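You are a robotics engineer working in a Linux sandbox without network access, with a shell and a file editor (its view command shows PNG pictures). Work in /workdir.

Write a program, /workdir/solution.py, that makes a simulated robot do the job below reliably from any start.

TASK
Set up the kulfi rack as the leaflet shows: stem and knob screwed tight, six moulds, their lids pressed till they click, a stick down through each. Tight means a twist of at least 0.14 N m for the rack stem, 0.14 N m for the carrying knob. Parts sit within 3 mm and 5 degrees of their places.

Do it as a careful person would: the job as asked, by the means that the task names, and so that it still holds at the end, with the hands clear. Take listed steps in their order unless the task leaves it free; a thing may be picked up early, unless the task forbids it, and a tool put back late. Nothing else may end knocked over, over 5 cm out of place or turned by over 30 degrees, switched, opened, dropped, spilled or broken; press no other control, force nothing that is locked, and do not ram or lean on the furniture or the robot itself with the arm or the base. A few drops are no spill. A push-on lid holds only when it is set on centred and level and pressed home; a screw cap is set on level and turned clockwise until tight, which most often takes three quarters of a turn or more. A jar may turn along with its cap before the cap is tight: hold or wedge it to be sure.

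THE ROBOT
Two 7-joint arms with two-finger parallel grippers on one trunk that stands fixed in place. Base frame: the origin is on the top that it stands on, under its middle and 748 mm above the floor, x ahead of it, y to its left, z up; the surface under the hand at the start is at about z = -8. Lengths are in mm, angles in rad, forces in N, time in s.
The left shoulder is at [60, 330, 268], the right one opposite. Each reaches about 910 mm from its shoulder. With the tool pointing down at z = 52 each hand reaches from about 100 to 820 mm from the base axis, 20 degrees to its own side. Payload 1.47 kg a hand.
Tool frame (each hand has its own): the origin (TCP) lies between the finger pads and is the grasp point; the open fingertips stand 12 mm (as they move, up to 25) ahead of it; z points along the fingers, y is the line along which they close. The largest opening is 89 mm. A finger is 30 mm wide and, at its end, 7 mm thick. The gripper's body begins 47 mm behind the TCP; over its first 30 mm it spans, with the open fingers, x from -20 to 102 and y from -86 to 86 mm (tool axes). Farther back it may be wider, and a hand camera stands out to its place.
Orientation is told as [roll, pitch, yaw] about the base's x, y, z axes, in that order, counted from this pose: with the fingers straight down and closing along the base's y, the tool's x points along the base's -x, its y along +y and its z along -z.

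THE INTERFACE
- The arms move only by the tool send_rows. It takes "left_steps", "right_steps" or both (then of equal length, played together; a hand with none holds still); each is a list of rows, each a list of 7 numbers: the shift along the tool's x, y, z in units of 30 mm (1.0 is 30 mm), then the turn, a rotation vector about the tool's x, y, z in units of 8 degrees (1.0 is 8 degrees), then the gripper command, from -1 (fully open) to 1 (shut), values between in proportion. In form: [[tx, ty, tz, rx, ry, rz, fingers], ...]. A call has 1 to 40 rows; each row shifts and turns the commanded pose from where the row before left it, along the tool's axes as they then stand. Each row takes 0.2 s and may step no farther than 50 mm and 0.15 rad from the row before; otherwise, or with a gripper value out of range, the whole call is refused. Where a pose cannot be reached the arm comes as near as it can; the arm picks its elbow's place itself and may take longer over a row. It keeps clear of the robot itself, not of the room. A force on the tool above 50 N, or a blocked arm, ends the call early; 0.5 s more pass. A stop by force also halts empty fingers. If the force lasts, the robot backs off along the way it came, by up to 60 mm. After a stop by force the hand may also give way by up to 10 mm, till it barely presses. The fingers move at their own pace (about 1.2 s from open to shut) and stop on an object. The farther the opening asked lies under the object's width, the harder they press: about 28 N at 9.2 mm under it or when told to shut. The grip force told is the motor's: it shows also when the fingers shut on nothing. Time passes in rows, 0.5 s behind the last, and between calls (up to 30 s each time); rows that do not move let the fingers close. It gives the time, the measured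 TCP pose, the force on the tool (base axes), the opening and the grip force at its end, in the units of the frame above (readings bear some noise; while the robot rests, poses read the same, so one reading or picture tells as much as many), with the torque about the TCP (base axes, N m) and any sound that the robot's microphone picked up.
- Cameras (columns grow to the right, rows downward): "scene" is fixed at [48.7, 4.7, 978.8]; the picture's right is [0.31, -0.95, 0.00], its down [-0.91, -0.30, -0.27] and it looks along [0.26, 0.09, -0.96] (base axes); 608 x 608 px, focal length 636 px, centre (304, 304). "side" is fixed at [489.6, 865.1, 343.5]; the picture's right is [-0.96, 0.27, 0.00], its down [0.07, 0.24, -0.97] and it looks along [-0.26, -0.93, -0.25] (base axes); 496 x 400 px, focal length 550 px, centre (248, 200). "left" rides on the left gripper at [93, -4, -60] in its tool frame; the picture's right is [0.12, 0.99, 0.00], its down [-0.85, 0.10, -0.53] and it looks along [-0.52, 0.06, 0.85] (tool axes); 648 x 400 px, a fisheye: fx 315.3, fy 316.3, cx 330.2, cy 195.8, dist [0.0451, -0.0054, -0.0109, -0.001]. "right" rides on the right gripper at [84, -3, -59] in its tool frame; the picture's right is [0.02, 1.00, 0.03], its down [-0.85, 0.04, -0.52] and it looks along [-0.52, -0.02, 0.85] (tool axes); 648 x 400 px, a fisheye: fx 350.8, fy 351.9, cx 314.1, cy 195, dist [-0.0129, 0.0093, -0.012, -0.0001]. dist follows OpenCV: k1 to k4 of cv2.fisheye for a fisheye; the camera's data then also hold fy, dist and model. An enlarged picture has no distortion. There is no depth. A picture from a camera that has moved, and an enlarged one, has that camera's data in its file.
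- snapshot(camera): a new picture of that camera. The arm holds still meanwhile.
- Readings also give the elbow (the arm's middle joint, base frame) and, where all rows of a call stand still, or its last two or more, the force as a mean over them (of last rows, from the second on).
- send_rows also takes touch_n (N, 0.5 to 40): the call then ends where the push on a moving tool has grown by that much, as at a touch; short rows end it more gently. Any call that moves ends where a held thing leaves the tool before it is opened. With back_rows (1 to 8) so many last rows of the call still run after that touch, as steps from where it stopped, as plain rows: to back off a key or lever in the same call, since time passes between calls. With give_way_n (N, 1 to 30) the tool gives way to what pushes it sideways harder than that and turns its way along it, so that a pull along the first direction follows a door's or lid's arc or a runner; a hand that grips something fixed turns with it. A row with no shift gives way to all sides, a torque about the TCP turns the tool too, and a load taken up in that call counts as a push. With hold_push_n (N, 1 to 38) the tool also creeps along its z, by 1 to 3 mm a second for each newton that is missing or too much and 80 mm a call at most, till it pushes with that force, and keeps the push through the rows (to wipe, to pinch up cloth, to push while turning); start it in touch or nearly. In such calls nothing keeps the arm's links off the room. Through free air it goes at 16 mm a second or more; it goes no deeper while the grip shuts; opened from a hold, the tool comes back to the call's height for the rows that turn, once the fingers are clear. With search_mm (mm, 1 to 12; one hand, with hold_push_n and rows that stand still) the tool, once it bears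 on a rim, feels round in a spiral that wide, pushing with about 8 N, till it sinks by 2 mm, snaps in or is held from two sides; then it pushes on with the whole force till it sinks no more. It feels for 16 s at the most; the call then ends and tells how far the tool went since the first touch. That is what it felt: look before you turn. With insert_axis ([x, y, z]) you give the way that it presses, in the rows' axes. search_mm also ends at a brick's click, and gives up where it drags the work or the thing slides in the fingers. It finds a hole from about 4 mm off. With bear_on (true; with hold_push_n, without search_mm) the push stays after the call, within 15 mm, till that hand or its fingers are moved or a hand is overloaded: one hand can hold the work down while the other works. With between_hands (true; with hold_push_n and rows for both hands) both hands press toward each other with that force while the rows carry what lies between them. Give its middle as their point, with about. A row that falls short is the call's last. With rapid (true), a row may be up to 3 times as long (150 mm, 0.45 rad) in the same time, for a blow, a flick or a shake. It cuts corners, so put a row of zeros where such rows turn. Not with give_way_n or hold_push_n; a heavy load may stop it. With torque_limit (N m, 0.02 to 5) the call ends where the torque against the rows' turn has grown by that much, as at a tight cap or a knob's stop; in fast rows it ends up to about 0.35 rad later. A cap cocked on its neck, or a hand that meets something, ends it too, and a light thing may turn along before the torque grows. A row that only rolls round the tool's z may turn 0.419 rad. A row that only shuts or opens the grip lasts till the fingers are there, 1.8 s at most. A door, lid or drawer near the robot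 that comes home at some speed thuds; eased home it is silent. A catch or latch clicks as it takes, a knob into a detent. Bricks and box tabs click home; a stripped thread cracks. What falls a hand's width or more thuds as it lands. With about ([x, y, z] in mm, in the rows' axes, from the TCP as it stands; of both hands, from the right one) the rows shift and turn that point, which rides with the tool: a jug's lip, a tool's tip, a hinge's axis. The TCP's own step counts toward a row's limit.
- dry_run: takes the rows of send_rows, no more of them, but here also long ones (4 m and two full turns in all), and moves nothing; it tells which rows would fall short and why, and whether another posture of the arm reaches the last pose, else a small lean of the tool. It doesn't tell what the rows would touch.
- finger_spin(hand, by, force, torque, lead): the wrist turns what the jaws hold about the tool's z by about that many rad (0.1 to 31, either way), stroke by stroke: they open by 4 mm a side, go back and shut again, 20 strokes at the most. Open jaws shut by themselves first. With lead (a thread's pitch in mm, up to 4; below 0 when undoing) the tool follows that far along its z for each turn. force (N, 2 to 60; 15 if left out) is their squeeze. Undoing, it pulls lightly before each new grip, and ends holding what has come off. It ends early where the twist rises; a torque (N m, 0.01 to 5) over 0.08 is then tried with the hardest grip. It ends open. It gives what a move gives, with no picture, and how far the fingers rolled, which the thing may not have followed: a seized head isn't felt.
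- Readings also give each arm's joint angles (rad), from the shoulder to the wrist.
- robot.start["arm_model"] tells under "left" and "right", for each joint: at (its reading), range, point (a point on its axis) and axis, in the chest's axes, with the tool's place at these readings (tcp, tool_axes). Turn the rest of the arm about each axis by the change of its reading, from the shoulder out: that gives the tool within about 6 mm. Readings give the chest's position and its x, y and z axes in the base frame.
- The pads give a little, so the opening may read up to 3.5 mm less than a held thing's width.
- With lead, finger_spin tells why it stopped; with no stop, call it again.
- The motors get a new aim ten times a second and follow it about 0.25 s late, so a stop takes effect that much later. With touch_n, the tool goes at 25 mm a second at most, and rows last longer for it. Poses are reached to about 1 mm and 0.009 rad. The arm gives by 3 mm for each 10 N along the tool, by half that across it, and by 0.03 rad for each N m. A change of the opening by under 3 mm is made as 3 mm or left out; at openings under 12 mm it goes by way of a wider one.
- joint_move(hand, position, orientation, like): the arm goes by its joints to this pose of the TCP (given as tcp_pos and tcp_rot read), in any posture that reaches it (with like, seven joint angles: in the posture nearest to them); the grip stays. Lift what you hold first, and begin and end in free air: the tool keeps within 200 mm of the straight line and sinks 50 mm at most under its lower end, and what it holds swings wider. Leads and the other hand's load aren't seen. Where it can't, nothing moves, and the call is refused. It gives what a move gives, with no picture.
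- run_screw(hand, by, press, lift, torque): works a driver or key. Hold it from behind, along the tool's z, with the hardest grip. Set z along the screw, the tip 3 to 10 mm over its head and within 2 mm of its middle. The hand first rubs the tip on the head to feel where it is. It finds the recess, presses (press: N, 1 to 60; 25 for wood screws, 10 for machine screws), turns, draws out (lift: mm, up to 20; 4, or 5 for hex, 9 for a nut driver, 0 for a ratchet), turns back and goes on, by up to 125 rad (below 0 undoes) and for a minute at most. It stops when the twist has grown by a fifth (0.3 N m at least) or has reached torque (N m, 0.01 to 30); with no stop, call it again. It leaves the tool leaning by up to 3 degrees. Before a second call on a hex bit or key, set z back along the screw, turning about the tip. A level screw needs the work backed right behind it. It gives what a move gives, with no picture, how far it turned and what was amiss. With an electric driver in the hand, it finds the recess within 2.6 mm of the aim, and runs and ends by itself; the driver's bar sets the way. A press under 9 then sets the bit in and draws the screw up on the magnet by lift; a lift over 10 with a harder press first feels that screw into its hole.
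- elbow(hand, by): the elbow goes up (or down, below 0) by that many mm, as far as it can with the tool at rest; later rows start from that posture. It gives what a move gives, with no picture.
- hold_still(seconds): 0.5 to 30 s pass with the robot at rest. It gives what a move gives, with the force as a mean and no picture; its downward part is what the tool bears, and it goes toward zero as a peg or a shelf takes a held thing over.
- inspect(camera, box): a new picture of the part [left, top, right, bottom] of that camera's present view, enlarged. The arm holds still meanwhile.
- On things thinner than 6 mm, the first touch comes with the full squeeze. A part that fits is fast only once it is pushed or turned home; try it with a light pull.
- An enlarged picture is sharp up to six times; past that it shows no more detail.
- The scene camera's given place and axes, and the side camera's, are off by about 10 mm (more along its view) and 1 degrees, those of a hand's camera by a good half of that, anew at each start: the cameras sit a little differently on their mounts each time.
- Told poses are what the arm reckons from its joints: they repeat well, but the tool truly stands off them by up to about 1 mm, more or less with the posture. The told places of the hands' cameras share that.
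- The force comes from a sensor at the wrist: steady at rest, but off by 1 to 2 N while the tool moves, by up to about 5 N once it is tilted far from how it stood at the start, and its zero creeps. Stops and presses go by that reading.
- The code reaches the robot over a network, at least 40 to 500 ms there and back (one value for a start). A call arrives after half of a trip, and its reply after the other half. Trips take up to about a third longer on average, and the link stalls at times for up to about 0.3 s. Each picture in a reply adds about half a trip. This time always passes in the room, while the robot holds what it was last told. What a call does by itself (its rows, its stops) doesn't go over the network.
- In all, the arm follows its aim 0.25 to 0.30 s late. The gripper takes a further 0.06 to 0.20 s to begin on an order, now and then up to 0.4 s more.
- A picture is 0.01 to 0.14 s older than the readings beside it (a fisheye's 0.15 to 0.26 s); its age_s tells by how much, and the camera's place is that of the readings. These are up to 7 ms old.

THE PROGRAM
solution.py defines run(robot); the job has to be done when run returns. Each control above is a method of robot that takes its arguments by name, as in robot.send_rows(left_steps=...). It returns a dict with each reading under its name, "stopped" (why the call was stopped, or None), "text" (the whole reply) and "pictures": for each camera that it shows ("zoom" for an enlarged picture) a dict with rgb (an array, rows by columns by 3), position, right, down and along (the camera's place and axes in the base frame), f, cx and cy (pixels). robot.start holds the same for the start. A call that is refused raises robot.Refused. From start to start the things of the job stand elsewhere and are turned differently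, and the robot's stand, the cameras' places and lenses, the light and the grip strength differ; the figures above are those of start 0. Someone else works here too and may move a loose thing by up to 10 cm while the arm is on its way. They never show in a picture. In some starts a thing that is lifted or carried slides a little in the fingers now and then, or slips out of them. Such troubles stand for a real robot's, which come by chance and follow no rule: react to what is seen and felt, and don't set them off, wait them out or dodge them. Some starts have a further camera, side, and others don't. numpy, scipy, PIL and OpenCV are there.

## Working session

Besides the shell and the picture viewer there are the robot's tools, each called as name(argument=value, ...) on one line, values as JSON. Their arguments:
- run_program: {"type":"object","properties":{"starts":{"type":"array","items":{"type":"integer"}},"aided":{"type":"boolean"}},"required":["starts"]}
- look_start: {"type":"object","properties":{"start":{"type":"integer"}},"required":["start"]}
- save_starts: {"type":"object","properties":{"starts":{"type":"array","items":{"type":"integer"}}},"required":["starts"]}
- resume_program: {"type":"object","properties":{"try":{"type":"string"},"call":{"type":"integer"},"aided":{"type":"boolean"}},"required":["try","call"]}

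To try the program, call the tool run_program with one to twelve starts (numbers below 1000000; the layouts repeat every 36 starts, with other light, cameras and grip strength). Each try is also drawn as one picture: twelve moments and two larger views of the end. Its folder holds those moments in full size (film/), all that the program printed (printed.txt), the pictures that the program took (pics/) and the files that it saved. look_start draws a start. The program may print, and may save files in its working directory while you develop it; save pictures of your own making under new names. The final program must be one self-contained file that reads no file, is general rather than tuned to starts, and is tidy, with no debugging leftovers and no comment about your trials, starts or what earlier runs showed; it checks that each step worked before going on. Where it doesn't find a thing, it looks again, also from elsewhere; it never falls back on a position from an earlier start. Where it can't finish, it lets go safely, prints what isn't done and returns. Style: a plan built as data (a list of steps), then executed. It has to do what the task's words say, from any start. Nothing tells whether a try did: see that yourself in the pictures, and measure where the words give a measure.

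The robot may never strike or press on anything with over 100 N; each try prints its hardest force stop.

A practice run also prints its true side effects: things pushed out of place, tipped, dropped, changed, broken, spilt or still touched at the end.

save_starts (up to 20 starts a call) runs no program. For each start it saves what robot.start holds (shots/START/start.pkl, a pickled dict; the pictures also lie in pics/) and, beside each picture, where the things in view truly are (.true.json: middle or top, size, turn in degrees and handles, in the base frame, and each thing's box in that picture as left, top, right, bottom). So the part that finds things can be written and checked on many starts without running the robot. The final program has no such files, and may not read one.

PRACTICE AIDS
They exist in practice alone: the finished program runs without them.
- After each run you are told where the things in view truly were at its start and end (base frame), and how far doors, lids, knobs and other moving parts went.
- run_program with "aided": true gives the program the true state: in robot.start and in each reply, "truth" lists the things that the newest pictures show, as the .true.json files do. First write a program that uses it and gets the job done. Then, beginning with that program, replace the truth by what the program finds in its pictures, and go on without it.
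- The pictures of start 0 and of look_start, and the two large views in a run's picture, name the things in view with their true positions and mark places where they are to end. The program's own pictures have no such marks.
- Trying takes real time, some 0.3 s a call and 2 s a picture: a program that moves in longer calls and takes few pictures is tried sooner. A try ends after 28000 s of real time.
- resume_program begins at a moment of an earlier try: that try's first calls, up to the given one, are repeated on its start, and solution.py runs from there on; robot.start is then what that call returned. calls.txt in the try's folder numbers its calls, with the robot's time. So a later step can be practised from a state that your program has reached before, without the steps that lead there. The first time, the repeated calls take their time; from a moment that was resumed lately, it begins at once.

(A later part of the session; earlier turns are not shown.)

```bash
cd /workdir && ls src w && cat w/build.sh && wc -l src/* && cat w/devtail.py
```

```text
src:
a_geom.py
b_view.py
c_shapes.py
d_arm.py
e_hand.py
f_world.py
g_find.py
h_scout.py
i_handle.py
j_assemble.py
z_run.py

w:
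_all.py
_tail.py
a.txt
armfit.py
b.txt
base.py
build.sh
cal.pkl
cal2.pkl
cal3.pkl
calls.py
cam.py
dev.py
devtail.py
dry.py
e1.py
e10.py
e11.py
e12.py
e2.py
e3.py
e4.py
e5.py
e6.py
e7.py
e8.py
e9.py
fake.py
held.py
hough.py
kin.py
leaf.pkl
log.sh
lying.py
m0.png
m1.png
m2.png
m3.png
m4.png
m5.png
meas.py
meas2.py
meas3.py
mk.sh
mont.py
resume.py
room.py
src_c4
st.py
sub.py
sum.py
t.py
t1.py
t10.py
t11.py
t12.py
t13.py
t14.py
t15.py
t16.py
t17.py
t18.py
t19.py
t2.py
t20.py
t21.py
t22.py
t23.py
t24.py
t3.py
t4.py
t5.py
t6.py
t7.py
t8.py
t9.py
truth.py
tw.py
v.png
v2.png
#!/bin/bash
# build.sh dev|final [extra tail files]
cd /workdir
if [ "$1" = final ]; then cat src/*.py | grep -v '# DEV$' > solution.py; else shift; cat src/*.py w/devtail.py "$@" > solution.py; fi
python -m py_compile solution.py && wc -l solution.py
   81 src/a_geom.py
  182 src/b_view.py
  274 src/c_shapes.py
  136 src/d_arm.py
  163 src/e_hand.py
  307 src/f_world.py
  269 src/g_find.py
  175 src/h_scout.py
  164 src/i_handle.py
  285 src/j_assemble.py
   66 src/z_run.py
 2102 total


# ================= DEV ONLY
import pickle, time, traceback, base64
np.set_printoptions(suppress=True, precision=1, linewidth=220)
RESUME = None
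UNTIL = None
class Recorder:
    def __init__(s, robot):
        s.robot, s.start, s.Refused, s.log = robot, dict(robot.start), robot.Refused, []
        s.t0 = time.time(); s.base = RESUME['call'] if RESUME else 0
        if RESUME: s.start['pictures'] = {c: s.snapshot(camera=c)['pictures'][c] for c in ('scene', 'left', 'right')}
    def __getattr__(s, name):
        def call(**k):
            t = time.time()
            try: o = getattr(s.robot, name)(**k)
            except s.Refused as e:
                s.log.append((name, k, str(e))); print('  #%d REFUSED' % s.count(), name, e); raise
            e = dict(o); e['pictures'] = {c: {a: b for a, b in p.items() if a != 'rgb'} for c, p in o['pictures'].items()}; e['real'] = time.time() - t
            s.log.append((name, k, e))
            extra = [l for l in o['text'].split('\n') if not l.startswith(('left_', 'right_', 'chest', 'clock')) and 'joints allow' not in l and 'as was asked' not in l and 'stops so far' not in l and 'mean' not in l]
            if extra and name not in ('snapshot', 'inspect'): print('  #%d t=%s' % (s.count(), o.get('clock')), name, extra)
            return o
        return call
    def count(s): return s.base + sum(not isinstance(l[2], str) for l in s.log)
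def dev_state(job, tag):
    world, hands = job.world, job.hands
    P = lambda p: p and (p.kind, p.pose)
    st = dict(mat=world.mat.copy(), half=world.mat_half, span=world.leaflet_span, rack=world.rack and (world.rack.pose, world.rack.scale, list(world.rack.fitted)), loose=[P(p) for p in world.loose], surveyed=world.surveyed,
              hands=[dict(correction=h.correction, parked=h.parked, mount=h.mount, opening=h.opening, held=P(h.held)) for h in hands], call=REC.count(), tag=tag,
              working=job.pilot.working and job.pilot.working.name, clicked=set(job.fitter.clicked))
    STATES.append(st)
    print('== [%s] call %d sim %.0f real %.0f cpu %.0f' % (tag, REC.count(), hands[0].link.readings['clock'], time.time() - REC.t0, time.process_time()))
def dev_plan(job, plan):
    names = [step[0] for step in plan]
    end = names.index(UNTIL) + 1 if UNTIL else None
    if not RESUME: return plan[:end]
    st, w = RESUME, job.world
    w.mat, w.mat_half, w.rack, w.surveyed = st['mat'], st['half'], Rack(*st['rack']), st.get('surveyed', True)
    w.loose = [Part(k, p, w.scale) for k, p in st['loose']]; w.leaflet_span = st.get('span', w.leaflet_span)
    for h, d in zip(job.hands, st['hands']):
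        h.correction, h.parked, h.mount, h.opening = d['correction'], d['parked'], d['mount'], d['opening']
        if np.abs(h.joints - h.parked).max() > 0.1: job.pilot.working = h
    job.fitter.clicked = st.get('clicked', set())
    return plan[names.index(st['tag']) + 1:end]
STATES = []
def dev_note(tag, **k): REC.log[-1][2].setdefault('notes', []).append((tag, k))
_run = run
def run(robot):
    global REC
    REC = Recorder(robot)
    try: _run(REC)
    except Exception: print(traceback.format_exc())
    finally:
        pickle.dump((REC.log, STATES), open('log.pkl', 'wb'))
        print('\n' * 2000)
```

```bash
cd /workdir && cat src/a_geom.py src/b_view.py src/c_shapes.py
```

```text
import itertools
from dataclasses import dataclass, field, replace
from functools import partial

import cv2
import numpy as np
from scipy.spatial.transform import Rotation

# ---------------------------------------------------------------- geometry

EX, EY, EZ = np.eye(3)
TOOL_ZERO = np.diag([-1.0, 1.0, -1.0])
HANDS = ("left", "right")


def norm(v):
    return np.linalg.norm(v, axis=-1)


def unit(v):
    v = np.asarray(v, float)
    return v / np.maximum(norm(v), 1e-9)[..., None]


def wrap(angle):
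    return (angle + np.pi) % (2 * np.pi) - np.pi


def heading(angle):
    """Level unit vector(s) at an angle from x."""
    return np.stack([np.cos(angle), np.sin(angle), np.zeros_like(angle)], -1)


def angle_between(a, b):
    return float(np.arccos(np.clip(unit(a) @ unit(b), -1, 1)))


def frame(axes=np.eye(3), origin=(0, 0, 0)):
    pose = np.eye(4)
    pose[:3, :3], pose[:3, 3] = axes, origin
    return pose


def shift(vector):
    return frame(origin=vector)


def turn(rotvec):
    return frame(cv2.Rodrigues(np.array(rotvec, float))[0])


def nudge(x):
    """Pose from three shifts and a rotation vector."""
    return shift(x[:3]) @ turn(x[3:6])


def rotvec(pose):
    return Rotation.from_matrix(pose[..., :3, :3]).as_rotvec()


def inverse(pose):
    return np.linalg.inv(pose)


def carry(pose, points):
    return np.asarray(points, float) @ pose[:3, :3].T + pose[:3, 3]


def onto(pose, goal):
    """The motion of least turn that lays a frame's origin and z on those of another."""
    hinge = unit(np.cross(pose[:3, 2], goal[:3, 2]))
    return shift(goal[:3, 3]) @ turn(hinge * angle_between(pose[:3, 2], goal[:3, 2])) @ shift(-pose[:3, 3])


def about(axes, x):
    """The motion that a nudge makes when it is given in a frame's axes."""
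    return axes @ nudge(x) @ inverse(axes)


def sized(pose, scale):
    return pose @ np.diag([scale, scale, scale, 1.0])


# ---------------------------------------------------------------- pictures

class View:
    """A picture with its lens, its place in the base frame and the fingers that stand in it."""

    def __init__(self, picture, correction=np.eye(4), fingers=()):
        axes = np.array([picture["right"], picture["down"], picture["along"]], float).T
        self.told = frame(Rotation.from_matrix(axes).as_matrix(), picture["position"])
        self.pose, self.fingers = self.told @ correction, list(fingers)
        self.rgb = np.asarray(picture["rgb"], np.float32)
        self.size = np.array(self.rgb.shape[1::-1])
        self.focal = np.array([picture["f"], picture.get("fy", picture["f"])], float)
        self.centre = np.array([picture["cx"], picture["cy"]], float) - 0.5
        self.fisheye = picture.get("model") == "fisheye"
        self.dist = np.array(picture.get("dist", np.zeros(4)), float)
        self.smooth = cv2.GaussianBlur(self.rgb, (0, 0), 1.0)

    @property
    def eye(self):
        return self.pose[:3, 3]

    def lens(self, local):
        """Pixels of points given in the camera's own frame."""
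        if self.fisheye:
            radius = np.maximum(norm(local[..., :2]), 1e-9)
            angle = np.arctan2(radius, local[..., 2])
            bend = np.polyval([*self.dist[::-1], 1.0], np.minimum(angle, 1.3) ** 2)
            flat = local[..., :2] * (angle * bend / radius)[..., None]
        else:
            flat = local[..., :2] / np.maximum(local[..., 2:], 1e-3)
        return self.centre + self.focal * flat

    def project(self, points):
        return self.lens(carry(inverse(self.pose), points))

    def rays(self, pixels):
        flat = (np.asarray(pixels, float) - self.centre) / self.focal
        depth = np.ones(flat.shape[:-1])
        if self.fisheye:
            angle = bent = np.maximum(norm(flat), 1e-9)
            for _ in range(6):
                angle = bent / np.polyval([*self.dist[::-1], 1.0], angle ** 2)
            depth = bent / np.tan(angle)
        return unit(np.concatenate([flat, depth[..., None]], -1)) @ self.pose[:3, :3].T

    def at_height(self, pixels, z):
        rays = self.rays(pixels)
        return self.eye + rays * ((z - self.eye[2]) / rays[..., 2])[..., None]

    def shows(self, pixels, border=4):
        return np.all((pixels >= border) & (pixels < self.size - border), -1)

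    def sample(self, pixels, image=None):
        """Colours at an array of pixels shaped (rows, columns, 2)."""
        image = self.smooth if image is None else image
        pixels = np.clip(pixels, -50, 5000).astype(np.float32)
        return cv2.remap(image, pixels, None, cv2.INTER_LINEAR, borderMode=cv2.BORDER_REPLICATE)

    def from_above(self, centre, span):
        """The picture as if the camera looked straight down, with a pixel to the mm at the centre's height."""
        steps = np.arange(-span, span + 1.0)
        pixels = self.project(centre + steps[:, None] * EX - steps[:, None, None] * EY)
        x, y, z = self.eye - centre
        return View({"rgb": self.sample(pixels, self.rgb) * self.shows(pixels, 0)[..., None],
                     "position": self.eye, "right": EX, "down": -EY, "along": -EZ,
                     "f": z, "cx": span + 0.5 + x, "cy": span + 0.5 - y})


def edge_field(image, blur, floor=2.5):
    """Edge direction at each pixel as a doubled angle, fading out where edges are weak."""
    gx = cv2.Sobel(image, cv2.CV_32F, 1, 0, scale=1 / 8)
    gy = cv2.Sobel(image, cv2.CV_32F, 0, 1, scale=1 / 8)
    xx, yy, xy = (gx * gx).mean(2), (gy * gy).mean(2), (gx * gy).mean(2)
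    energy = xx + yy
    level = cv2.dilate(energy, np.ones((3, 3))) + floor ** 2
    return cv2.GaussianBlur(np.dstack([xx - yy, 2 * xy]) / level[..., None], (0, 0), blur)


def doubled(normals):
    return np.stack([normals[..., 0] ** 2 - normals[..., 1] ** 2, 2 * normals[..., 0] * normals[..., 1]], -1)


def trace(view, local, points, tangents):
    """Pixels and unit normals of model edges; local takes the model into the camera's frame."""
    pixels = view.lens(carry(local, points))
    way = unit(view.lens(carry(local, points + 0.1 * tangents)) - pixels)
    return pixels, np.stack([-way[..., 1], way[..., 0]], -1)


def slide_scores(edges, pixels, normals, reach):
    """How well an outline lies on an edge field, for each shift of up to reach pixels."""
    low = np.floor(pixels.min(0)).astype(int)
    spot = np.round(pixels - low).astype(int)
    stamp = np.zeros((*(spot.max(0) + 1)[::-1], 2), np.float32)
    np.add.at(stamp, (spot[:, 1], spot[:, 0]), doubled(normals) / len(spot))
    window = cv2.warpAffine(edges, np.float32([[1, 0, reach - low[0]], [0, 1, reach - low[1]]]),
                            (stamp.shape[1] + 2 * reach, stamp.shape[0] + 2 * reach))
    return cv2.matchTemplate(window, stamp, cv2.TM_CCORR)


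def best_slide(edges, pixels, normals, reach):
    return np.array(cv2.minMaxLoc(slide_scores(edges, pixels, normals, reach))[3]) - reach


def nearest_edges(view, pixels, normals, reach):
    """For each outline point, the offset along its normal to the likeliest edge, and a weight."""
    half = int(np.ceil(reach)) + 2
    steps = np.arange(-half, half + 1.0)
    line = pixels[:, None] + steps[:, None] * normals[:, None]
    side = 1.5 * np.stack([normals[:, 1], -normals[:, 0]], -1)[:, None]
    before, middle, after = (view.sample(line + k * side) for k in (-1, 0, 1))
    mean = (before + middle + after) / 3
    across = norm(mean[:, 2:] - mean[:, :-2]) / 2
    askew = norm(after - before)[:, 2:-2] / 3
    left, peak, right = across[:, :-2], across[:, 1:-1], across[:, 2:]
    offsets = steps[2:-2] + np.clip(0.5 * (right - left) / np.maximum(2 * peak - left - right, 1e-6), -0.5, 0.5)
    is_edge = (peak >= left) & (peak > right) & (peak > 2.0) & (askew < 0.5 * peak)
    merit = is_edge * np.sqrt(peak) * np.exp(-2 * (offsets / reach) ** 2)
    pick = np.arange(len(pixels)), merit.argmax(1)
    return offsets[pick], is_edge[pick] * peak[pick] / (peak[pick] + 4.0)


def support(pixels, normals, met):
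    """How well an outline is met all round: the geometric mean of the shares that are met on its four sides."""
    spokes = pixels - pixels.mean(0)
    axes = np.linalg.eigh(spokes.T @ spokes)[1]
    facing = np.abs(normals @ axes).argmax(1)
    sides = 2 * facing + ((spokes @ axes)[np.arange(len(facing)), facing] > 0)
    return float(np.prod((np.bincount(sides, met, 4) + 0.3) / (np.bincount(sides, None, 4) + 1)) ** 0.25)


def fit_edges(sights, spread, slide=0.0, reaches=(2.5, 1.8, 1.2, 0.8, 0.6, 0.6)):
    """Fit parameters so that model edges lie on picture edges.

    A sight is (view, outline, local): outline(eye) gives the model's visible edge points and tangents,
    local(x) takes the model into the camera's frame. spread is each parameter's expected size, slide how
    far (mm) each outline is first searched for. Gives x and each sight's support.
    """
    spread = np.asarray(spread, float)
    x = np.zeros(len(spread))
    shares = [0.0] * len(sights)
    for reach in ((None,) if slide else ()) + tuple(reaches):
        matches = []
        for index, (view, outline, local) in enumerate(sights):
            pose = local(x)
            points, tangents = outline(inverse(pose)[:3, 3])
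            pixels, normals = trace(view, pose, points, tangents)
            seen = view.shows(pixels)
            if seen.sum() < 12:
                shares[index] = 0.0
                continue
            points, pixels, normals = points[seen], pixels[seen], normals[seen]
            per_mm = view.focal[0] / norm(carry(pose, points.mean(0)))
            if reach is None:
                edges = edge_field(view.smooth, max(1.0, 0.5 * per_mm))
                offsets = normals @ best_slide(edges, pixels, normals, int(slide * per_mm) + 1)
                weights, tolerance = np.ones(len(points)), 3.0 * slide * per_mm
            else:
                offsets, weights = nearest_edges(view, pixels, normals, max(2.0, reach * per_mm))
                tolerance = max(0.5, 0.3 * reach * per_mm)
                shares[index] = support(pixels, normals, (weights > 0) & (np.abs(offsets) < max(0.8, 0.35 * per_mm)))
            matches.append((view, local, points, pixels + offsets[:, None] * normals, normals, weights,
                            np.full(len(points), tolerance)))
        if not matches:
            break

        def misses(values):
            return np.concatenate([np.sum((view.lens(carry(local(values), points)) - goals) * normals, 1)
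                                   for view, local, points, goals, normals, _, _ in matches])

        weights, tolerance = (np.concatenate([match[k] for match in matches]) for k in (5, 6))
        miss = misses(x)
        slopes = np.array([(misses(x + 1e-3 * step) - miss) / 1e-3 for step in np.diag(spread)]).T
        change = np.zeros(len(x))
        for _ in range(6):
            trust = weights / (1 + ((miss + slopes @ change) / tolerance) ** 2) / 9.0
            change = -np.linalg.solve(slopes.T @ (slopes * trust[:, None]) + np.eye(len(x)),
                                      slopes.T @ (miss * trust) + x / spread)
        x = x + change * spread
    return x, shares


# ---------------------------------------------------------------- the kit
# Sizes are in mm for a kit of scale 1; the scale is measured on the rack.

class Solid:
    """A box, or a cylinder about its z, given by its middle and half sizes."""

    def __init__(self, pose, half, cylinder=False):
        self.middle, self.into = pose[:3, 3], inverse(pose)
        self.half, self.cylinder = np.array(half, float), cylinder

    def distance(self, points):
        local = np.abs(carry(self.into, points))
        if self.cylinder:
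            gap = np.stack([norm(local[..., :2]), local[..., 2]], -1) - self.half[1:]
        else:
            gap = local - self.half
        return norm(np.maximum(gap, 0)) + np.minimum(gap.max(-1), 0)


def post(pose, radius, low, high):
    return Solid(pose @ shift(EZ * (low + high) / 2), (radius, radius, (high - low) / 2), cylinder=True)


def box(pose, low, high):
    return Solid(pose @ shift(np.add(low, high) / 2), np.subtract(high, low) / 2)


def circle(radius, z):
    angles = np.linspace(0, 2 * np.pi, int(np.clip(2.5 * radius, 24, 120)), endpoint=False)
    return radius * heading(angles) + z * EZ, heading(angles + np.pi / 2)


def line(begin, end, spacing=3.0):
    count = max(2, int(norm(np.subtract(end, begin)) / spacing))
    return np.linspace(begin, end, 2 * count + 1)[1::2], np.tile(unit(np.subtract(end, begin)), (count, 1))


def joined(curves):
    return tuple(np.concatenate(column) for column in zip(*curves))


# The least and the most log(red / green) and log(blue / green) of each material.
STEEL = (-0.8, -0.6), (0.35, 0.4)
PINK = (0.3, -0.03), (2.0, 1.0)
BROWN = (0.12, -1.3), (1.1, -0.02)
TAN = (0.0, -1.3), (0.6, -0.15)
SIGHT_STEPS = np.array([1, 2, 4, 7, 11, 16, 22, 30, 40, 52, 66, 82, 100, 125, 155])[:, None, None]


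@dataclass(frozen=True)
class Hold:
    """A place on a part's axis at which the fingers take it."""
    height: float
    width: float
    depth: float        # how far the fingertips reach past that place


@dataclass(frozen=True)
class Shape:
    """A round part, told by (radius, height) pairs above its foot."""
    profile: tuple      # its outside, from foot to top
    marks: tuple        # circles within its end faces
    bulk: tuple         # (radius, low, high) of cylinders that contain it
    colour: tuple
    tilts: tuple        # at which it can rest on level ground
    holds: tuple        # where it can be gripped, the usual place first

    @property
    def height(self):
        return self.profile[-1][1]

    @property
    def radius(self):
        return max(radius for radius, _ in self.profile)

    def hides(self, points, eye):
        probes = points + SIGHT_STEPS * unit(eye - points)
        radii, heights = np.array(self.profile).T
        return (norm(probes[..., :2]) < np.interp(probes[..., 2], heights, radii, 0, 0) - 0.05).any(0)

    def outline(self, eye):
        ways = unit(np.diff([(0, 0), *self.profile, (0, self.height)], axis=0))
        curves = [circle(*corner) for corner, bend in zip(self.profile, norm(np.diff(ways, axis=0))) if bend > 0.4]
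        for (r0, z0), (r1, z1) in zip(self.profile, self.profile[1:]):
            if z1 - z0 < 5:
                continue
            graze = (r0 + (r1 - r0) * (eye[2] - z0) / (z1 - z0)) / max(norm(eye[:2]), 1e-6)
            for side in (-1, 1) if abs(graze) < 1 else ():
                out = heading(np.arctan2(eye[1], eye[0]) + side * np.arccos(graze))
                curves.append(line(r0 * out + z0 * EZ, r1 * out + z1 * EZ))
        points, tangents = joined(curves)
        seen = ~self.hides(points, eye)
        facing = [circle(r, z) for r, z in self.marks if (eye[2] > z + 10 if z > self.height / 2 else eye[2] < -10)]
        return joined([(points[seen], tangents[seen])] + facing)

    def solids(self, pose, scale):
        return [post(pose, *(scale * np.array(piece))) for piece in self.bulk]

    def hull(self):
        return np.concatenate([circle(radius, z)[0][::4] for radius, low, high in self.bulk
                               for z in np.linspace(low, high, int((high - low) / 25) + 2)])

    def rest(self, tilt, scale=1.0):
        """Its pose on level ground, with its middle over the origin and its top toward x."""
        lowest = min(z * np.cos(tilt) - radius * np.sin(tilt) for radius, z in self.profile)
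        return shift(-scale * np.array([self.height / 2 * np.sin(tilt), 0, lowest])) @ turn(EY * tilt)

    def stands(self):
        """The poses in which it may stand on the ground."""
        return [np.eye(4)] if 0 in self.tilts else []

    def falls(self):
        """The poses in which it may lie after a fall."""
        yaws = np.linspace(0, 2 * np.pi, 20 + int(self.height ** 2 / 250), endpoint=False)
        return [turn(EZ * yaw) @ self.rest(tilt) for tilt in self.tilts if tilt
                for yaw in (yaws if tilt < np.pi else [0])]


@dataclass(frozen=True)
class Block:
    """A wooden block in whose holes parts of one kind stand."""
    half: tuple
    height: float
    content: str
    holes: tuple
    colour: tuple = TAN

    def outline(self, eye):
        corners = np.array([(1, 1), (-1, 1), (-1, -1), (1, -1), (1, 1)]) * self.half
        return joined([line((*a, z), (*b, z)) for a, b in zip(corners, corners[1:]) for z in (0, self.height)
                       if z or (eye[:2] - a) @ unit(a + b) > 40])

    def solids(self, pose, scale):
        x, y = scale * np.array(self.half)
        return [box(pose, (-x, -y, 0), (x, y, scale * self.height))]

    def stands(self):
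        return [turn(EZ * yaw) for yaw in np.linspace(-np.pi / 4, np.pi / 4, int(0.45 * self.half[1]))]

    @staticmethod
    def falls():
        return []


SHAPES = {
    "stick block": Block((22.8, 136), 27.5, "stick", (-115, -69, -23, 23, 69, 115)),
    "stem block": Block((30, 30), 25.5, "stem", (0,)),
    "lid": Shape(((17, 0), (19.4, 6.9), (23.5, 7), (23.5, 16), (22.5, 17)), ((5, 17), (2.9, 14), (2.9, 0)),
                 ((19.4, 0, 7), (23.5, 7, 17)), PINK, (0, np.pi), (Hold(12, 47, 4.5),)),
    "knob": Shape(((12, 0), (12, 16), (18, 16.1), (18, 28), (13, 33)), (),
                  ((12, 0, 16), (18, 16, 33)), BROWN, (0, 1.21, np.pi / 2, np.pi), (Hold(22, 36, 10),)),
    "mould": Shape(((16.5, 0), (22.5, 70), (22.5, 80)), ((20.1, 80),), ((18.5, 0, 24), (20.5, 24, 48), (22.5, 48, 80)),
                   STEEL, (0, 1.485, np.pi), (Hold(75, 45, 12), Hold(24, 39, 12))),
    "stem": Shape(((9, 0), (9, 85), (13.1, 85.1), (13.1, 100), (3, 100.1), (3, 111), (2, 112)), (),
                  ((9, 0, 85), (13, 85, 100), (3, 100, 112)), STEEL, (1.523, 0), (Hold(92.5, 26, 12),)),
    "stick": Shape(((1.3, 0), (2.3, 3), (2.3, 127), (1.3, 130)), (),
                   ((2.5, 0, 130),), TAN, (np.pi / 2,), (Hold(119, 4.6, 11),)),
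}
COUNTS = {"stick block": 1, "stem block": 1, "lid": 6, "knob": 1, "mould": 6, "stem": 1, "stick": 6}
SEATS = [turn(EZ * k * np.pi / 3) @ shift((64, 0, 0)) for k in range(6)]
PLATE_RADIUS, PLATE_TOP = 90, 5
RING_OUTER, RING_INNER, RING_TOP = 24, 21.3, 43
HUB = Shape(((11, 5), (11, 50), (3, 50.1), (3, 63), (2, 64)), (), ((11, 0, 50), (3, 50, 64)), STEEL, (), ())
FOOT_HEIGHT = {"stem": 50, "knob": 150, "mould": 5, "lid": 78, "stick": 8}
MAT_THICKNESS, HOLE_FLOOR = 8, 4


@dataclass(eq=False)
class Part:
    """A loose part or a block; its pose is that of its foot, with z along its axis."""
    kind: str
    pose: np.ndarray
    scale: float
    taken_at: int = 0   # which of its shape's holds is used

    @property
    def shape(self):
        return SHAPES[self.kind]

    @property
    def hold(self):
        return self.shape.holds[self.taken_at]

    @property
    def tilt(self):
        return angle_between(self.pose[:3, 2], EZ)

    @property
    def lying(self):
        return 1 < self.tilt < np.pi - 1

    @property
    def middle(self):
        return self.on_axis(self.shape.height / 2)

    @property
    def top(self):
        return self.on_axis(self.shape.height)

    @property
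    def width(self):
        return self.hold.width * self.scale

    def on_axis(self, height):
        return carry(self.pose, EZ * height * self.scale)

    def grip(self, lean):
        """The pose, in the part's frame, of a tool that holds it and leans from its axis toward the camera's side."""
        reach = fingertip(self.width) - self.hold.depth
        return shift(EZ * self.hold.height * self.scale) @ turn(EY * lean) @ turn(EX * np.pi) @ shift(-EZ * reach)

    def moved(self, motion):
        return replace(self, pose=motion @ self.pose)

    def outline(self, eye):
        return self.shape.outline(eye)

    def solids(self):
        return self.shape.solids(self.pose, self.scale)

    def hull(self):
        return carry(sized(self.pose, self.scale), self.shape.hull())


@dataclass(eq=False)
class Rack:
    """The rack and the (kind, seat) pairs that are fitted to it; stem and knob have no seat."""
    pose: np.ndarray
    scale: float
    fitted: list = field(default_factory=list)

    @property
    def top(self):
        """The middle of the rings' tops."""
        return carry(self.pose, EZ * RING_TOP * self.scale)

    def moved(self, motion):
        return replace(self, pose=motion @ self.pose)

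    def turnings(self):
        """The rack turned in each of the ways that leave its rings where they are."""
        return [replace(self, pose=self.pose @ frame(seat[:3, :3])) for seat in SEATS]

    @staticmethod
    def place(kind, seat):
        return (np.eye(4) if seat is None else SEATS[seat]) @ shift(EZ * FOOT_HEIGHT[kind])

    def member(self, kind, seat):
        """A part where it belongs."""
        place = self.place(kind, seat)
        return Part(kind, self.pose @ frame(place[:3, :3], place[:3, 3] * self.scale), self.scale)

    def outline(self, eye):
        members = [(HUB, np.eye(4))] + [(SHAPES[kind], self.place(kind, seat))
                                        for kind, seat in self.fitted if kind != "stick"]
        pieces = [(np.eye(4), circle(PLATE_RADIUS, PLATE_TOP))]
        pieces += [(seat, circle(radius, RING_TOP)) for seat in SEATS for radius in (RING_OUTER, RING_INNER)]
        pieces += [(place, shape.outline(carry(inverse(place), eye))) for shape, place in members]
        points, tangents, owners = joined([(carry(place, p), t @ place[:3, :3].T, np.full(len(p), id(place)))
                                           for place, (p, t) in pieces])
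        seen = np.ones(len(points), bool)
        for shape, place in members:
            others, into = seen & (owners != id(place)), inverse(place)
            seen[others] = ~shape.hides(carry(into, points[others]), carry(into, eye))
        return points[seen], tangents[seen]

    def solids(self):
        solids = [post(self.pose, PLATE_RADIUS * self.scale, 0, RING_TOP * self.scale)]
        solids += HUB.solids(self.pose, self.scale)
        for kind, seat in self.fitted:
            solids += self.member(kind, seat).solids()
        return solids
```

```bash
cd /workdir && cat src/d_arm.py src/e_hand.py
```

```text
# ---------------------------------------------------------------- arms

FULL_OPENING, FINGER_WIDTH = 89.0, 30.0
ELBOW_RANGE = 0.72, 3.0     # an arm that is stretched or folded farther swings its elbow by itself
# Balls that cover an arm with its joints at zero: link, then x, y (inward), z from the shoulder, and radius.
ARM_BALLS = np.array([
    (1, 0, 0, -95, 52), (1, 0, 65, -50, 48), (1, 0, 75, 0, 52), (2, 0, 0, 0, 52), (2, 0, 0, 70, 52),
    (2, 0, 0, 140, 54), (3, 0, 0, 190, 52), (3, 25, -60, 240, 52), (3, 52, -80, 293, 56), (4, 52, 0, 293, 52),
    (4, -25, 0, 380, 52), (4, -25, 0, 450, 50), (5, -25, 0, 495, 46), (5, -25, -55, 535, 36),
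    (5, -25, -80, 580, 36), (5, -25, -70, 635, 50), (6, -25, 0, 635, 48), (6, -101, 0, 630, 46),
    (6, -101, 0, 690, 42), (6, -101, 0, 740, 40)], float)


def fingertip(opening):
    """How far the fingertips stand ahead of the TCP; the fingers swing on parallel links."""
    return np.sqrt(55.0 ** 2 - (opening / 2 - 9) ** 2) - 30


def hand_balls(opening, camera):
    """Balls (x, y, z, radius) in the tool frame that cover the gripper and its camera."""
    half, tip = opening / 2, fingertip(opening)
    finger = [(x, half + 3.5, tip - back, 4) for x in (-12, -6, 0, 6, 12) for back in (3.5, 10, 17, 24, 32)]
    finger += [(x, half + 10, tip - back, 5) for x in (-4, 4) for back in (14, 22, 30)]
    finger += [(x, half + out, tip - back, radius) for x in (-6, 6)
               for out, back, radius in ((7, 38, 9), (14, 49, 11), (27, 61, 11))]
    finger += [(0, 0.6 * half + 45, tip - 70 - 0.2 * half, 16), (0, 0.3 * half + 42, -74 - 0.4 * half, 14),
               (0, 28, -72, 28), (0, 24, -100, 32), (0, 16, -130, 36), (-13, 38, -58, 14), (13, 38, -58, 14)]
    finger += [(-50, 7, z, 12) for z in (-88, -99, -110)]
    body = [(0, 0, -70, 28), (0, 0, -100, 34), (0, 0, -135, 38), (*(camera + (7, 0, -12)), 21)]
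    body += [(*(share * (camera + (0, 0, -25)) + (1 - share) * np.array([35, 0, -120])), 10)
             for share in (0.2, 0.45, 0.7)]
    return np.vstack([finger, np.array(finger) * (1, -1, 1, 1), body])


class Arm:
    """Kinematics of one arm; all methods take many postures at once."""

    def __init__(self, start, hand):
        model = start["arm_model"][hand]
        chest = frame(np.array(start["chest axes"]).T, start["chest position"])
        self.side = 1 if hand == "right" else -1
        self.told_at = np.array(model["at"])
        self.low, self.high = np.array(model["range"]).T
        self.low[3], self.high[3] = ELBOW_RANGE
        self.points = carry(chest, model["point"])
        self.axes = unit(np.array(model["axis"]) @ chest[:3, :3].T)
        self.shoulder = self.points[0]
        self.told_tool = chest @ frame(np.array(model["tool_axes"]).T, model["tcp"])
        self.twists = np.zeros((7, 4, 4))
        for twist, axis, point in zip(self.twists, self.axes, self.points):
            twist[:3, :3], twist[:3, 3] = np.cross(np.eye(3), axis), np.cross(point, axis)
        self.ball_links, self.ball_radii = ARM_BALLS[:, 0].astype(int), ARM_BALLS[:, 4]
        upright = np.c_[self.shoulder + ARM_BALLS[:, 1:4] * (1, self.side, 1), np.ones(len(ARM_BALLS))]
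        self.ball_places = inverse(self.links(np.zeros(7))[self.ball_links - 1]) @ upright[..., None]

    def links(self, q):
        angle = (q - self.told_at)[..., None, None]
        links = np.eye(4) + np.sin(angle) * self.twists + (1 - np.cos(angle)) * (self.twists @ self.twists)
        for k in range(1, 7):
            links[..., k, :, :] = links[..., k - 1, :, :] @ links[..., k, :, :]
        return links

    def tool(self, q):
        return self.links(q)[..., 6, :, :] @ self.told_tool

    def balls(self, q):
        return (self.links(q)[..., self.ball_links - 1, :, :] @ self.ball_places)[..., :3, 0]

    def leeway(self, q):
        """The least angle that is left to any joint."""
        return np.minimum(q - self.low, self.high - q).min(-1)

    def solve(self, goals, q, rounds):
        """Least-motion inverse kinematics from postures q; gives the postures and which of them arrived."""
        q = np.array(q, float)
        for _ in range(rounds):
            links = self.links(q)
            tool = links[:, 6] @ self.told_tool
            error = np.c_[(goals[:, :3, 3] - tool[:, :3, 3]) / 400,
                          0.5 * np.cross(tool[:, :3, :3], goals[:, :3, :3], axis=1).sum(2)]
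            axes = (links[..., :3, :3] @ self.axes[..., None])[..., 0]
            points = (links[..., :3, :3] @ self.points[..., None])[..., 0] + links[..., :3, 3]
            slopes = np.concatenate([np.cross(axes, tool[:, None, :3, 3] - points) / 400, axes], 2)
            damping = (1e-5 + 0.05 * norm(error) ** 2)[:, None, None] * np.eye(6)
            step = (slopes @ np.linalg.solve(slopes.transpose(0, 2, 1) @ slopes + damping, error[..., None]))[..., 0]
            q += step / np.maximum(1, np.abs(step).max(1, keepdims=True) / 0.5)
        offset = inverse(goals) @ self.tool(q)
        return q, (norm(offset[:, :3, 3]) < 1) & (np.trace(offset, axis1=1, axis2=2) > 3.999)

    def postures(self, goals, styles):
        """For each goal pose and each (elbow swing, forearm roll) style, a posture and whether it arrives."""
        goals = np.repeat(goals, len(styles), 0)
        swing, roll = np.tile(styles, (len(goals) // len(styles), 1)).T
        wrist = goals[:, :3, 3] - 250 * goals[:, :3, 2] - self.shoulder
        q = np.zeros((len(goals), 7))
        q[:, 0] = self.side * np.arctan2(wrist[:, 1], wrist[:, 0]) - swing
        q[:, 1] = np.interp(norm(wrist[:, :2]), (100, 400, 700), (-0.9, -0.3, 0.9))
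        q[:, 2], q[:, 4], q[:, 5] = swing, roll, 1.1 * np.cos(roll)
        q[:, 3] = np.interp(norm(wrist), (150, 700), (2.8, 1.0))
        spin = inverse(self.tool(q)) @ goals
        q[:, 6] = self.side * np.arctan2(spin[:, 1, 0] - spin[:, 0, 1], spin[:, 0, 0] + spin[:, 1, 1])
        q, arrived = self.solve(goals, q, 14)
        return np.where(np.arange(7) == 3, q, wrap(q)), arrived


def between(begin, end, shares):
    """Poses along the straight way from one pose to another."""
    poses = np.tile(begin, (len(shares), 1, 1))
    poses[:, :3, :3] @= Rotation.from_rotvec(np.outer(shares, rotvec(inverse(begin) @ end))).as_matrix()
    poses[:, :3, 3] += np.outer(shares, end[:3, 3] - begin[:3, 3])
    return poses


def gap_to_solids(centres, radii, solids, enough=60.0):
    """The least gap between each set of balls and the solids, up to enough."""
    gaps = np.full(centres.shape[:-2], enough)
    middles = centres.mean(-2)
    spans = (norm(centres - middles[..., None, :]) + radii).max(-1)
    for solid in solids:
        near = solid.distance(middles) - spans < gaps
        if near.any():
            gaps[near] = np.minimum(gaps[near], (solid.distance(centres[near]) - radii).min(-1))
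    return gaps


def gap_to_balls(centres, radii, others, other_radii):
    squares = ((centres ** 2).sum(-1)[..., None] + (others ** 2).sum(-1)[..., None, :]
               - 2 * centres @ np.swapaxes(others, -1, -2))
    return (np.sqrt(np.maximum(squares, 0)) - radii[:, None] - other_radii).min((-1, -2))


def placed(poses, balls):
    """The centres of tool-frame balls at each of the poses."""
    return np.swapaxes(poses[..., :3, :3] @ balls[:, :3].T + poses[..., :3, 3:], -1, -2)


# ---------------------------------------------------------------- hands

ROW_SHIFT, ROW_TURN = 30.0, np.radians(8)


class Trouble(Exception):
    """Something didn't go as planned."""


class NoWay(Trouble):
    """A move can't be made."""


class Link:
    """The robot's controls and its newest readings."""

    def __init__(self, robot):
        self.robot, self.readings = robot, robot.start
        self.clicks = 0     # how many have been heard so far

    def call(self, control, **arguments):
        plain = {name: np.asarray(value).tolist() for name, value in arguments.items()}
        try:
            reply = getattr(self.robot, control)(**plain)
        except self.robot.Refused as refusal:
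            raise NoWay(f"{control} was refused: {refusal}") from None
        if "left_tcp_pos" in reply:
            self.readings = reply
        self.clicks += any(text.startswith("heard") and ("snap" in text or "click" in text)
                           for text in reply["text"].splitlines())
        return reply

    def snapshot(self, camera):
        return self.call("snapshot", camera=camera)["pictures"][camera]

    def enlarge(self, camera, size, pixels):
        """An enlarged picture of the square round some pixels."""
        middle = np.clip((pixels.min(0) + pixels.max(0)) / 2, 0, size)
        half = max(np.ptp(pixels, axis=0).max() / 2, size.max() / 12)
        corners = np.clip([middle - half, middle + half], 0, size)
        return self.call("inspect", camera=camera, box=corners.ravel().astype(int))["pictures"]["zoom"]


class Hand:
    """An arm with its gripper and camera."""

    def __init__(self, link, name):
        self.link, self.name, self.arm = link, name, Arm(link.readings, name)
        self.wide = View(link.readings["pictures"][name])
        self.mount = inverse(self.pose) @ self.wide.told
        self.correction = np.eye(4)
        self.opening = self.width
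        self.parked = self.joints
        self.held = None    # a Part whose pose is in the tool's frame

    def reading(self, key):
        return np.array(self.link.readings[f"{self.name}_{key}"], float)

    @property
    def pose(self):
        axes = Rotation.from_euler("xyz", self.reading("tcp_rot")).as_matrix() @ TOOL_ZERO
        return frame(axes, self.reading("tcp_pos"))

    @property
    def joints(self):
        return self.reading("joint angles")

    @property
    def width(self):
        return float(np.clip(self.reading("width"), 0, FULL_OPENING))

    @property
    def twist(self):
        """The torque against a clockwise turn of the tool."""
        return -float(self.reading("ft_torque") @ self.pose[:3, 2])

    @property
    def load(self):
        """The held part in the base frame."""
        return self.held.moved(self.pose)

    @property
    def camera(self):
        return self.mount @ self.correction

    @property
    def eye(self):
        return carry(self.pose, self.camera[:3, 3])

    def spans(self, part):
        """Whether the shut fingers stand as far apart as a part is wide."""
        return 0.75 * part.width - 2 < self.width < part.width + 3

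    def balls(self, *openings):
        return np.unique(np.vstack([hand_balls(opening, self.mount[:3, 3]) for opening in openings]), axis=0)

    def palm(self):
        """The balls of the gripper's body and camera."""
        balls = self.balls(FULL_OPENING)
        return balls[balls[:, 3] > 20]

    def fingers(self):
        """The fingers as solids, for telling what they hide."""
        half, tip = self.width / 2, fingertip(self.width)
        return [box(self.pose @ turn(EZ * side), (-15, half, tip - back), (15, half + out, tip - front))
                for side in (0, np.pi) for out, back, front in ((8, 40, 0), (14, 40, 10), (38, 90, 40))]

    def send(self, steps, **options):
        """Play steps of (shift in mm, rotation vector in rad) in the tool's axes."""
        rows = np.c_[np.array(steps) / np.repeat([ROW_SHIFT, ROW_TURN], 3),
                     np.full(len(steps), 1 - 2 * self.opening / FULL_OPENING)]
        return self.link.call("send_rows", **{f"{self.name}_steps": rows}, **options)

    def steps_to(self, goal, stride):
        offset = inverse(self.pose) @ goal
        count = int(np.clip(np.ceil(max(norm(offset[:3, 3]) / stride, norm(rotvec(offset)) / 0.12)), 1, 40))
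        poses = between(self.pose, goal, np.linspace(0, 1, count + 1))
        steps = inverse(poses[:-1]) @ poses[1:]
        return np.c_[steps[:, :3, 3], rotvec(steps)]

    def short_of(self, goal):
        return float(norm(goal[:3, 3] - self.pose[:3, 3]))

    def move(self, goal, tolerance=3.0, stride=40.0):
        """Go straight through free air."""
        for _ in range(3):
            stopped = self.send(self.steps_to(goal, stride))["stopped"]
            if stopped:
                raise Trouble(stopped)
            if self.short_of(goal) < tolerance:
                return
        if self.short_of(goal) > tolerance + 2:
            raise NoWay("the arm fell short")

    def feel(self, goal, force, stride=4.0):
        """Go straight and slowly, till the goal or a touch of that force."""
        return self.send(self.steps_to(goal, stride), touch_n=force)

    def swing(self, pose, joints):
        """Go by the joints."""
        angles = Rotation.from_matrix(pose[:3, :3] @ TOOL_ZERO).as_euler("xyz")
        reply = self.link.call("joint_move", hand=self.name, position=pose[:3, 3], orientation=angles, like=joints)
        if reply["stopped"]:
            raise Trouble(reply["stopped"])

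    def grip(self, opening):
        opening = min(opening, FULL_OPENING)
        if abs(opening - self.opening) > 1:
            self.opening = opening
            self.send(np.zeros((1, 6)))

    def settle(self):
        self.link.call("hold_still", seconds=0.5)

    def look(self, points=None, border=0.0):
        """A picture from the resting hand, enlarged round the points if any are given."""
        if points is None:
            return View(self.link.snapshot(self.name), self.correction, self.fingers())
        local = carry(inverse(self.pose @ self.camera), points)
        pixels = self.wide.lens(np.vstack([local - (border, border, 0), local + (border, border, 0)]))
        return View(self.link.enlarge(self.name, self.wide.size, pixels), self.correction, self.fingers())
```

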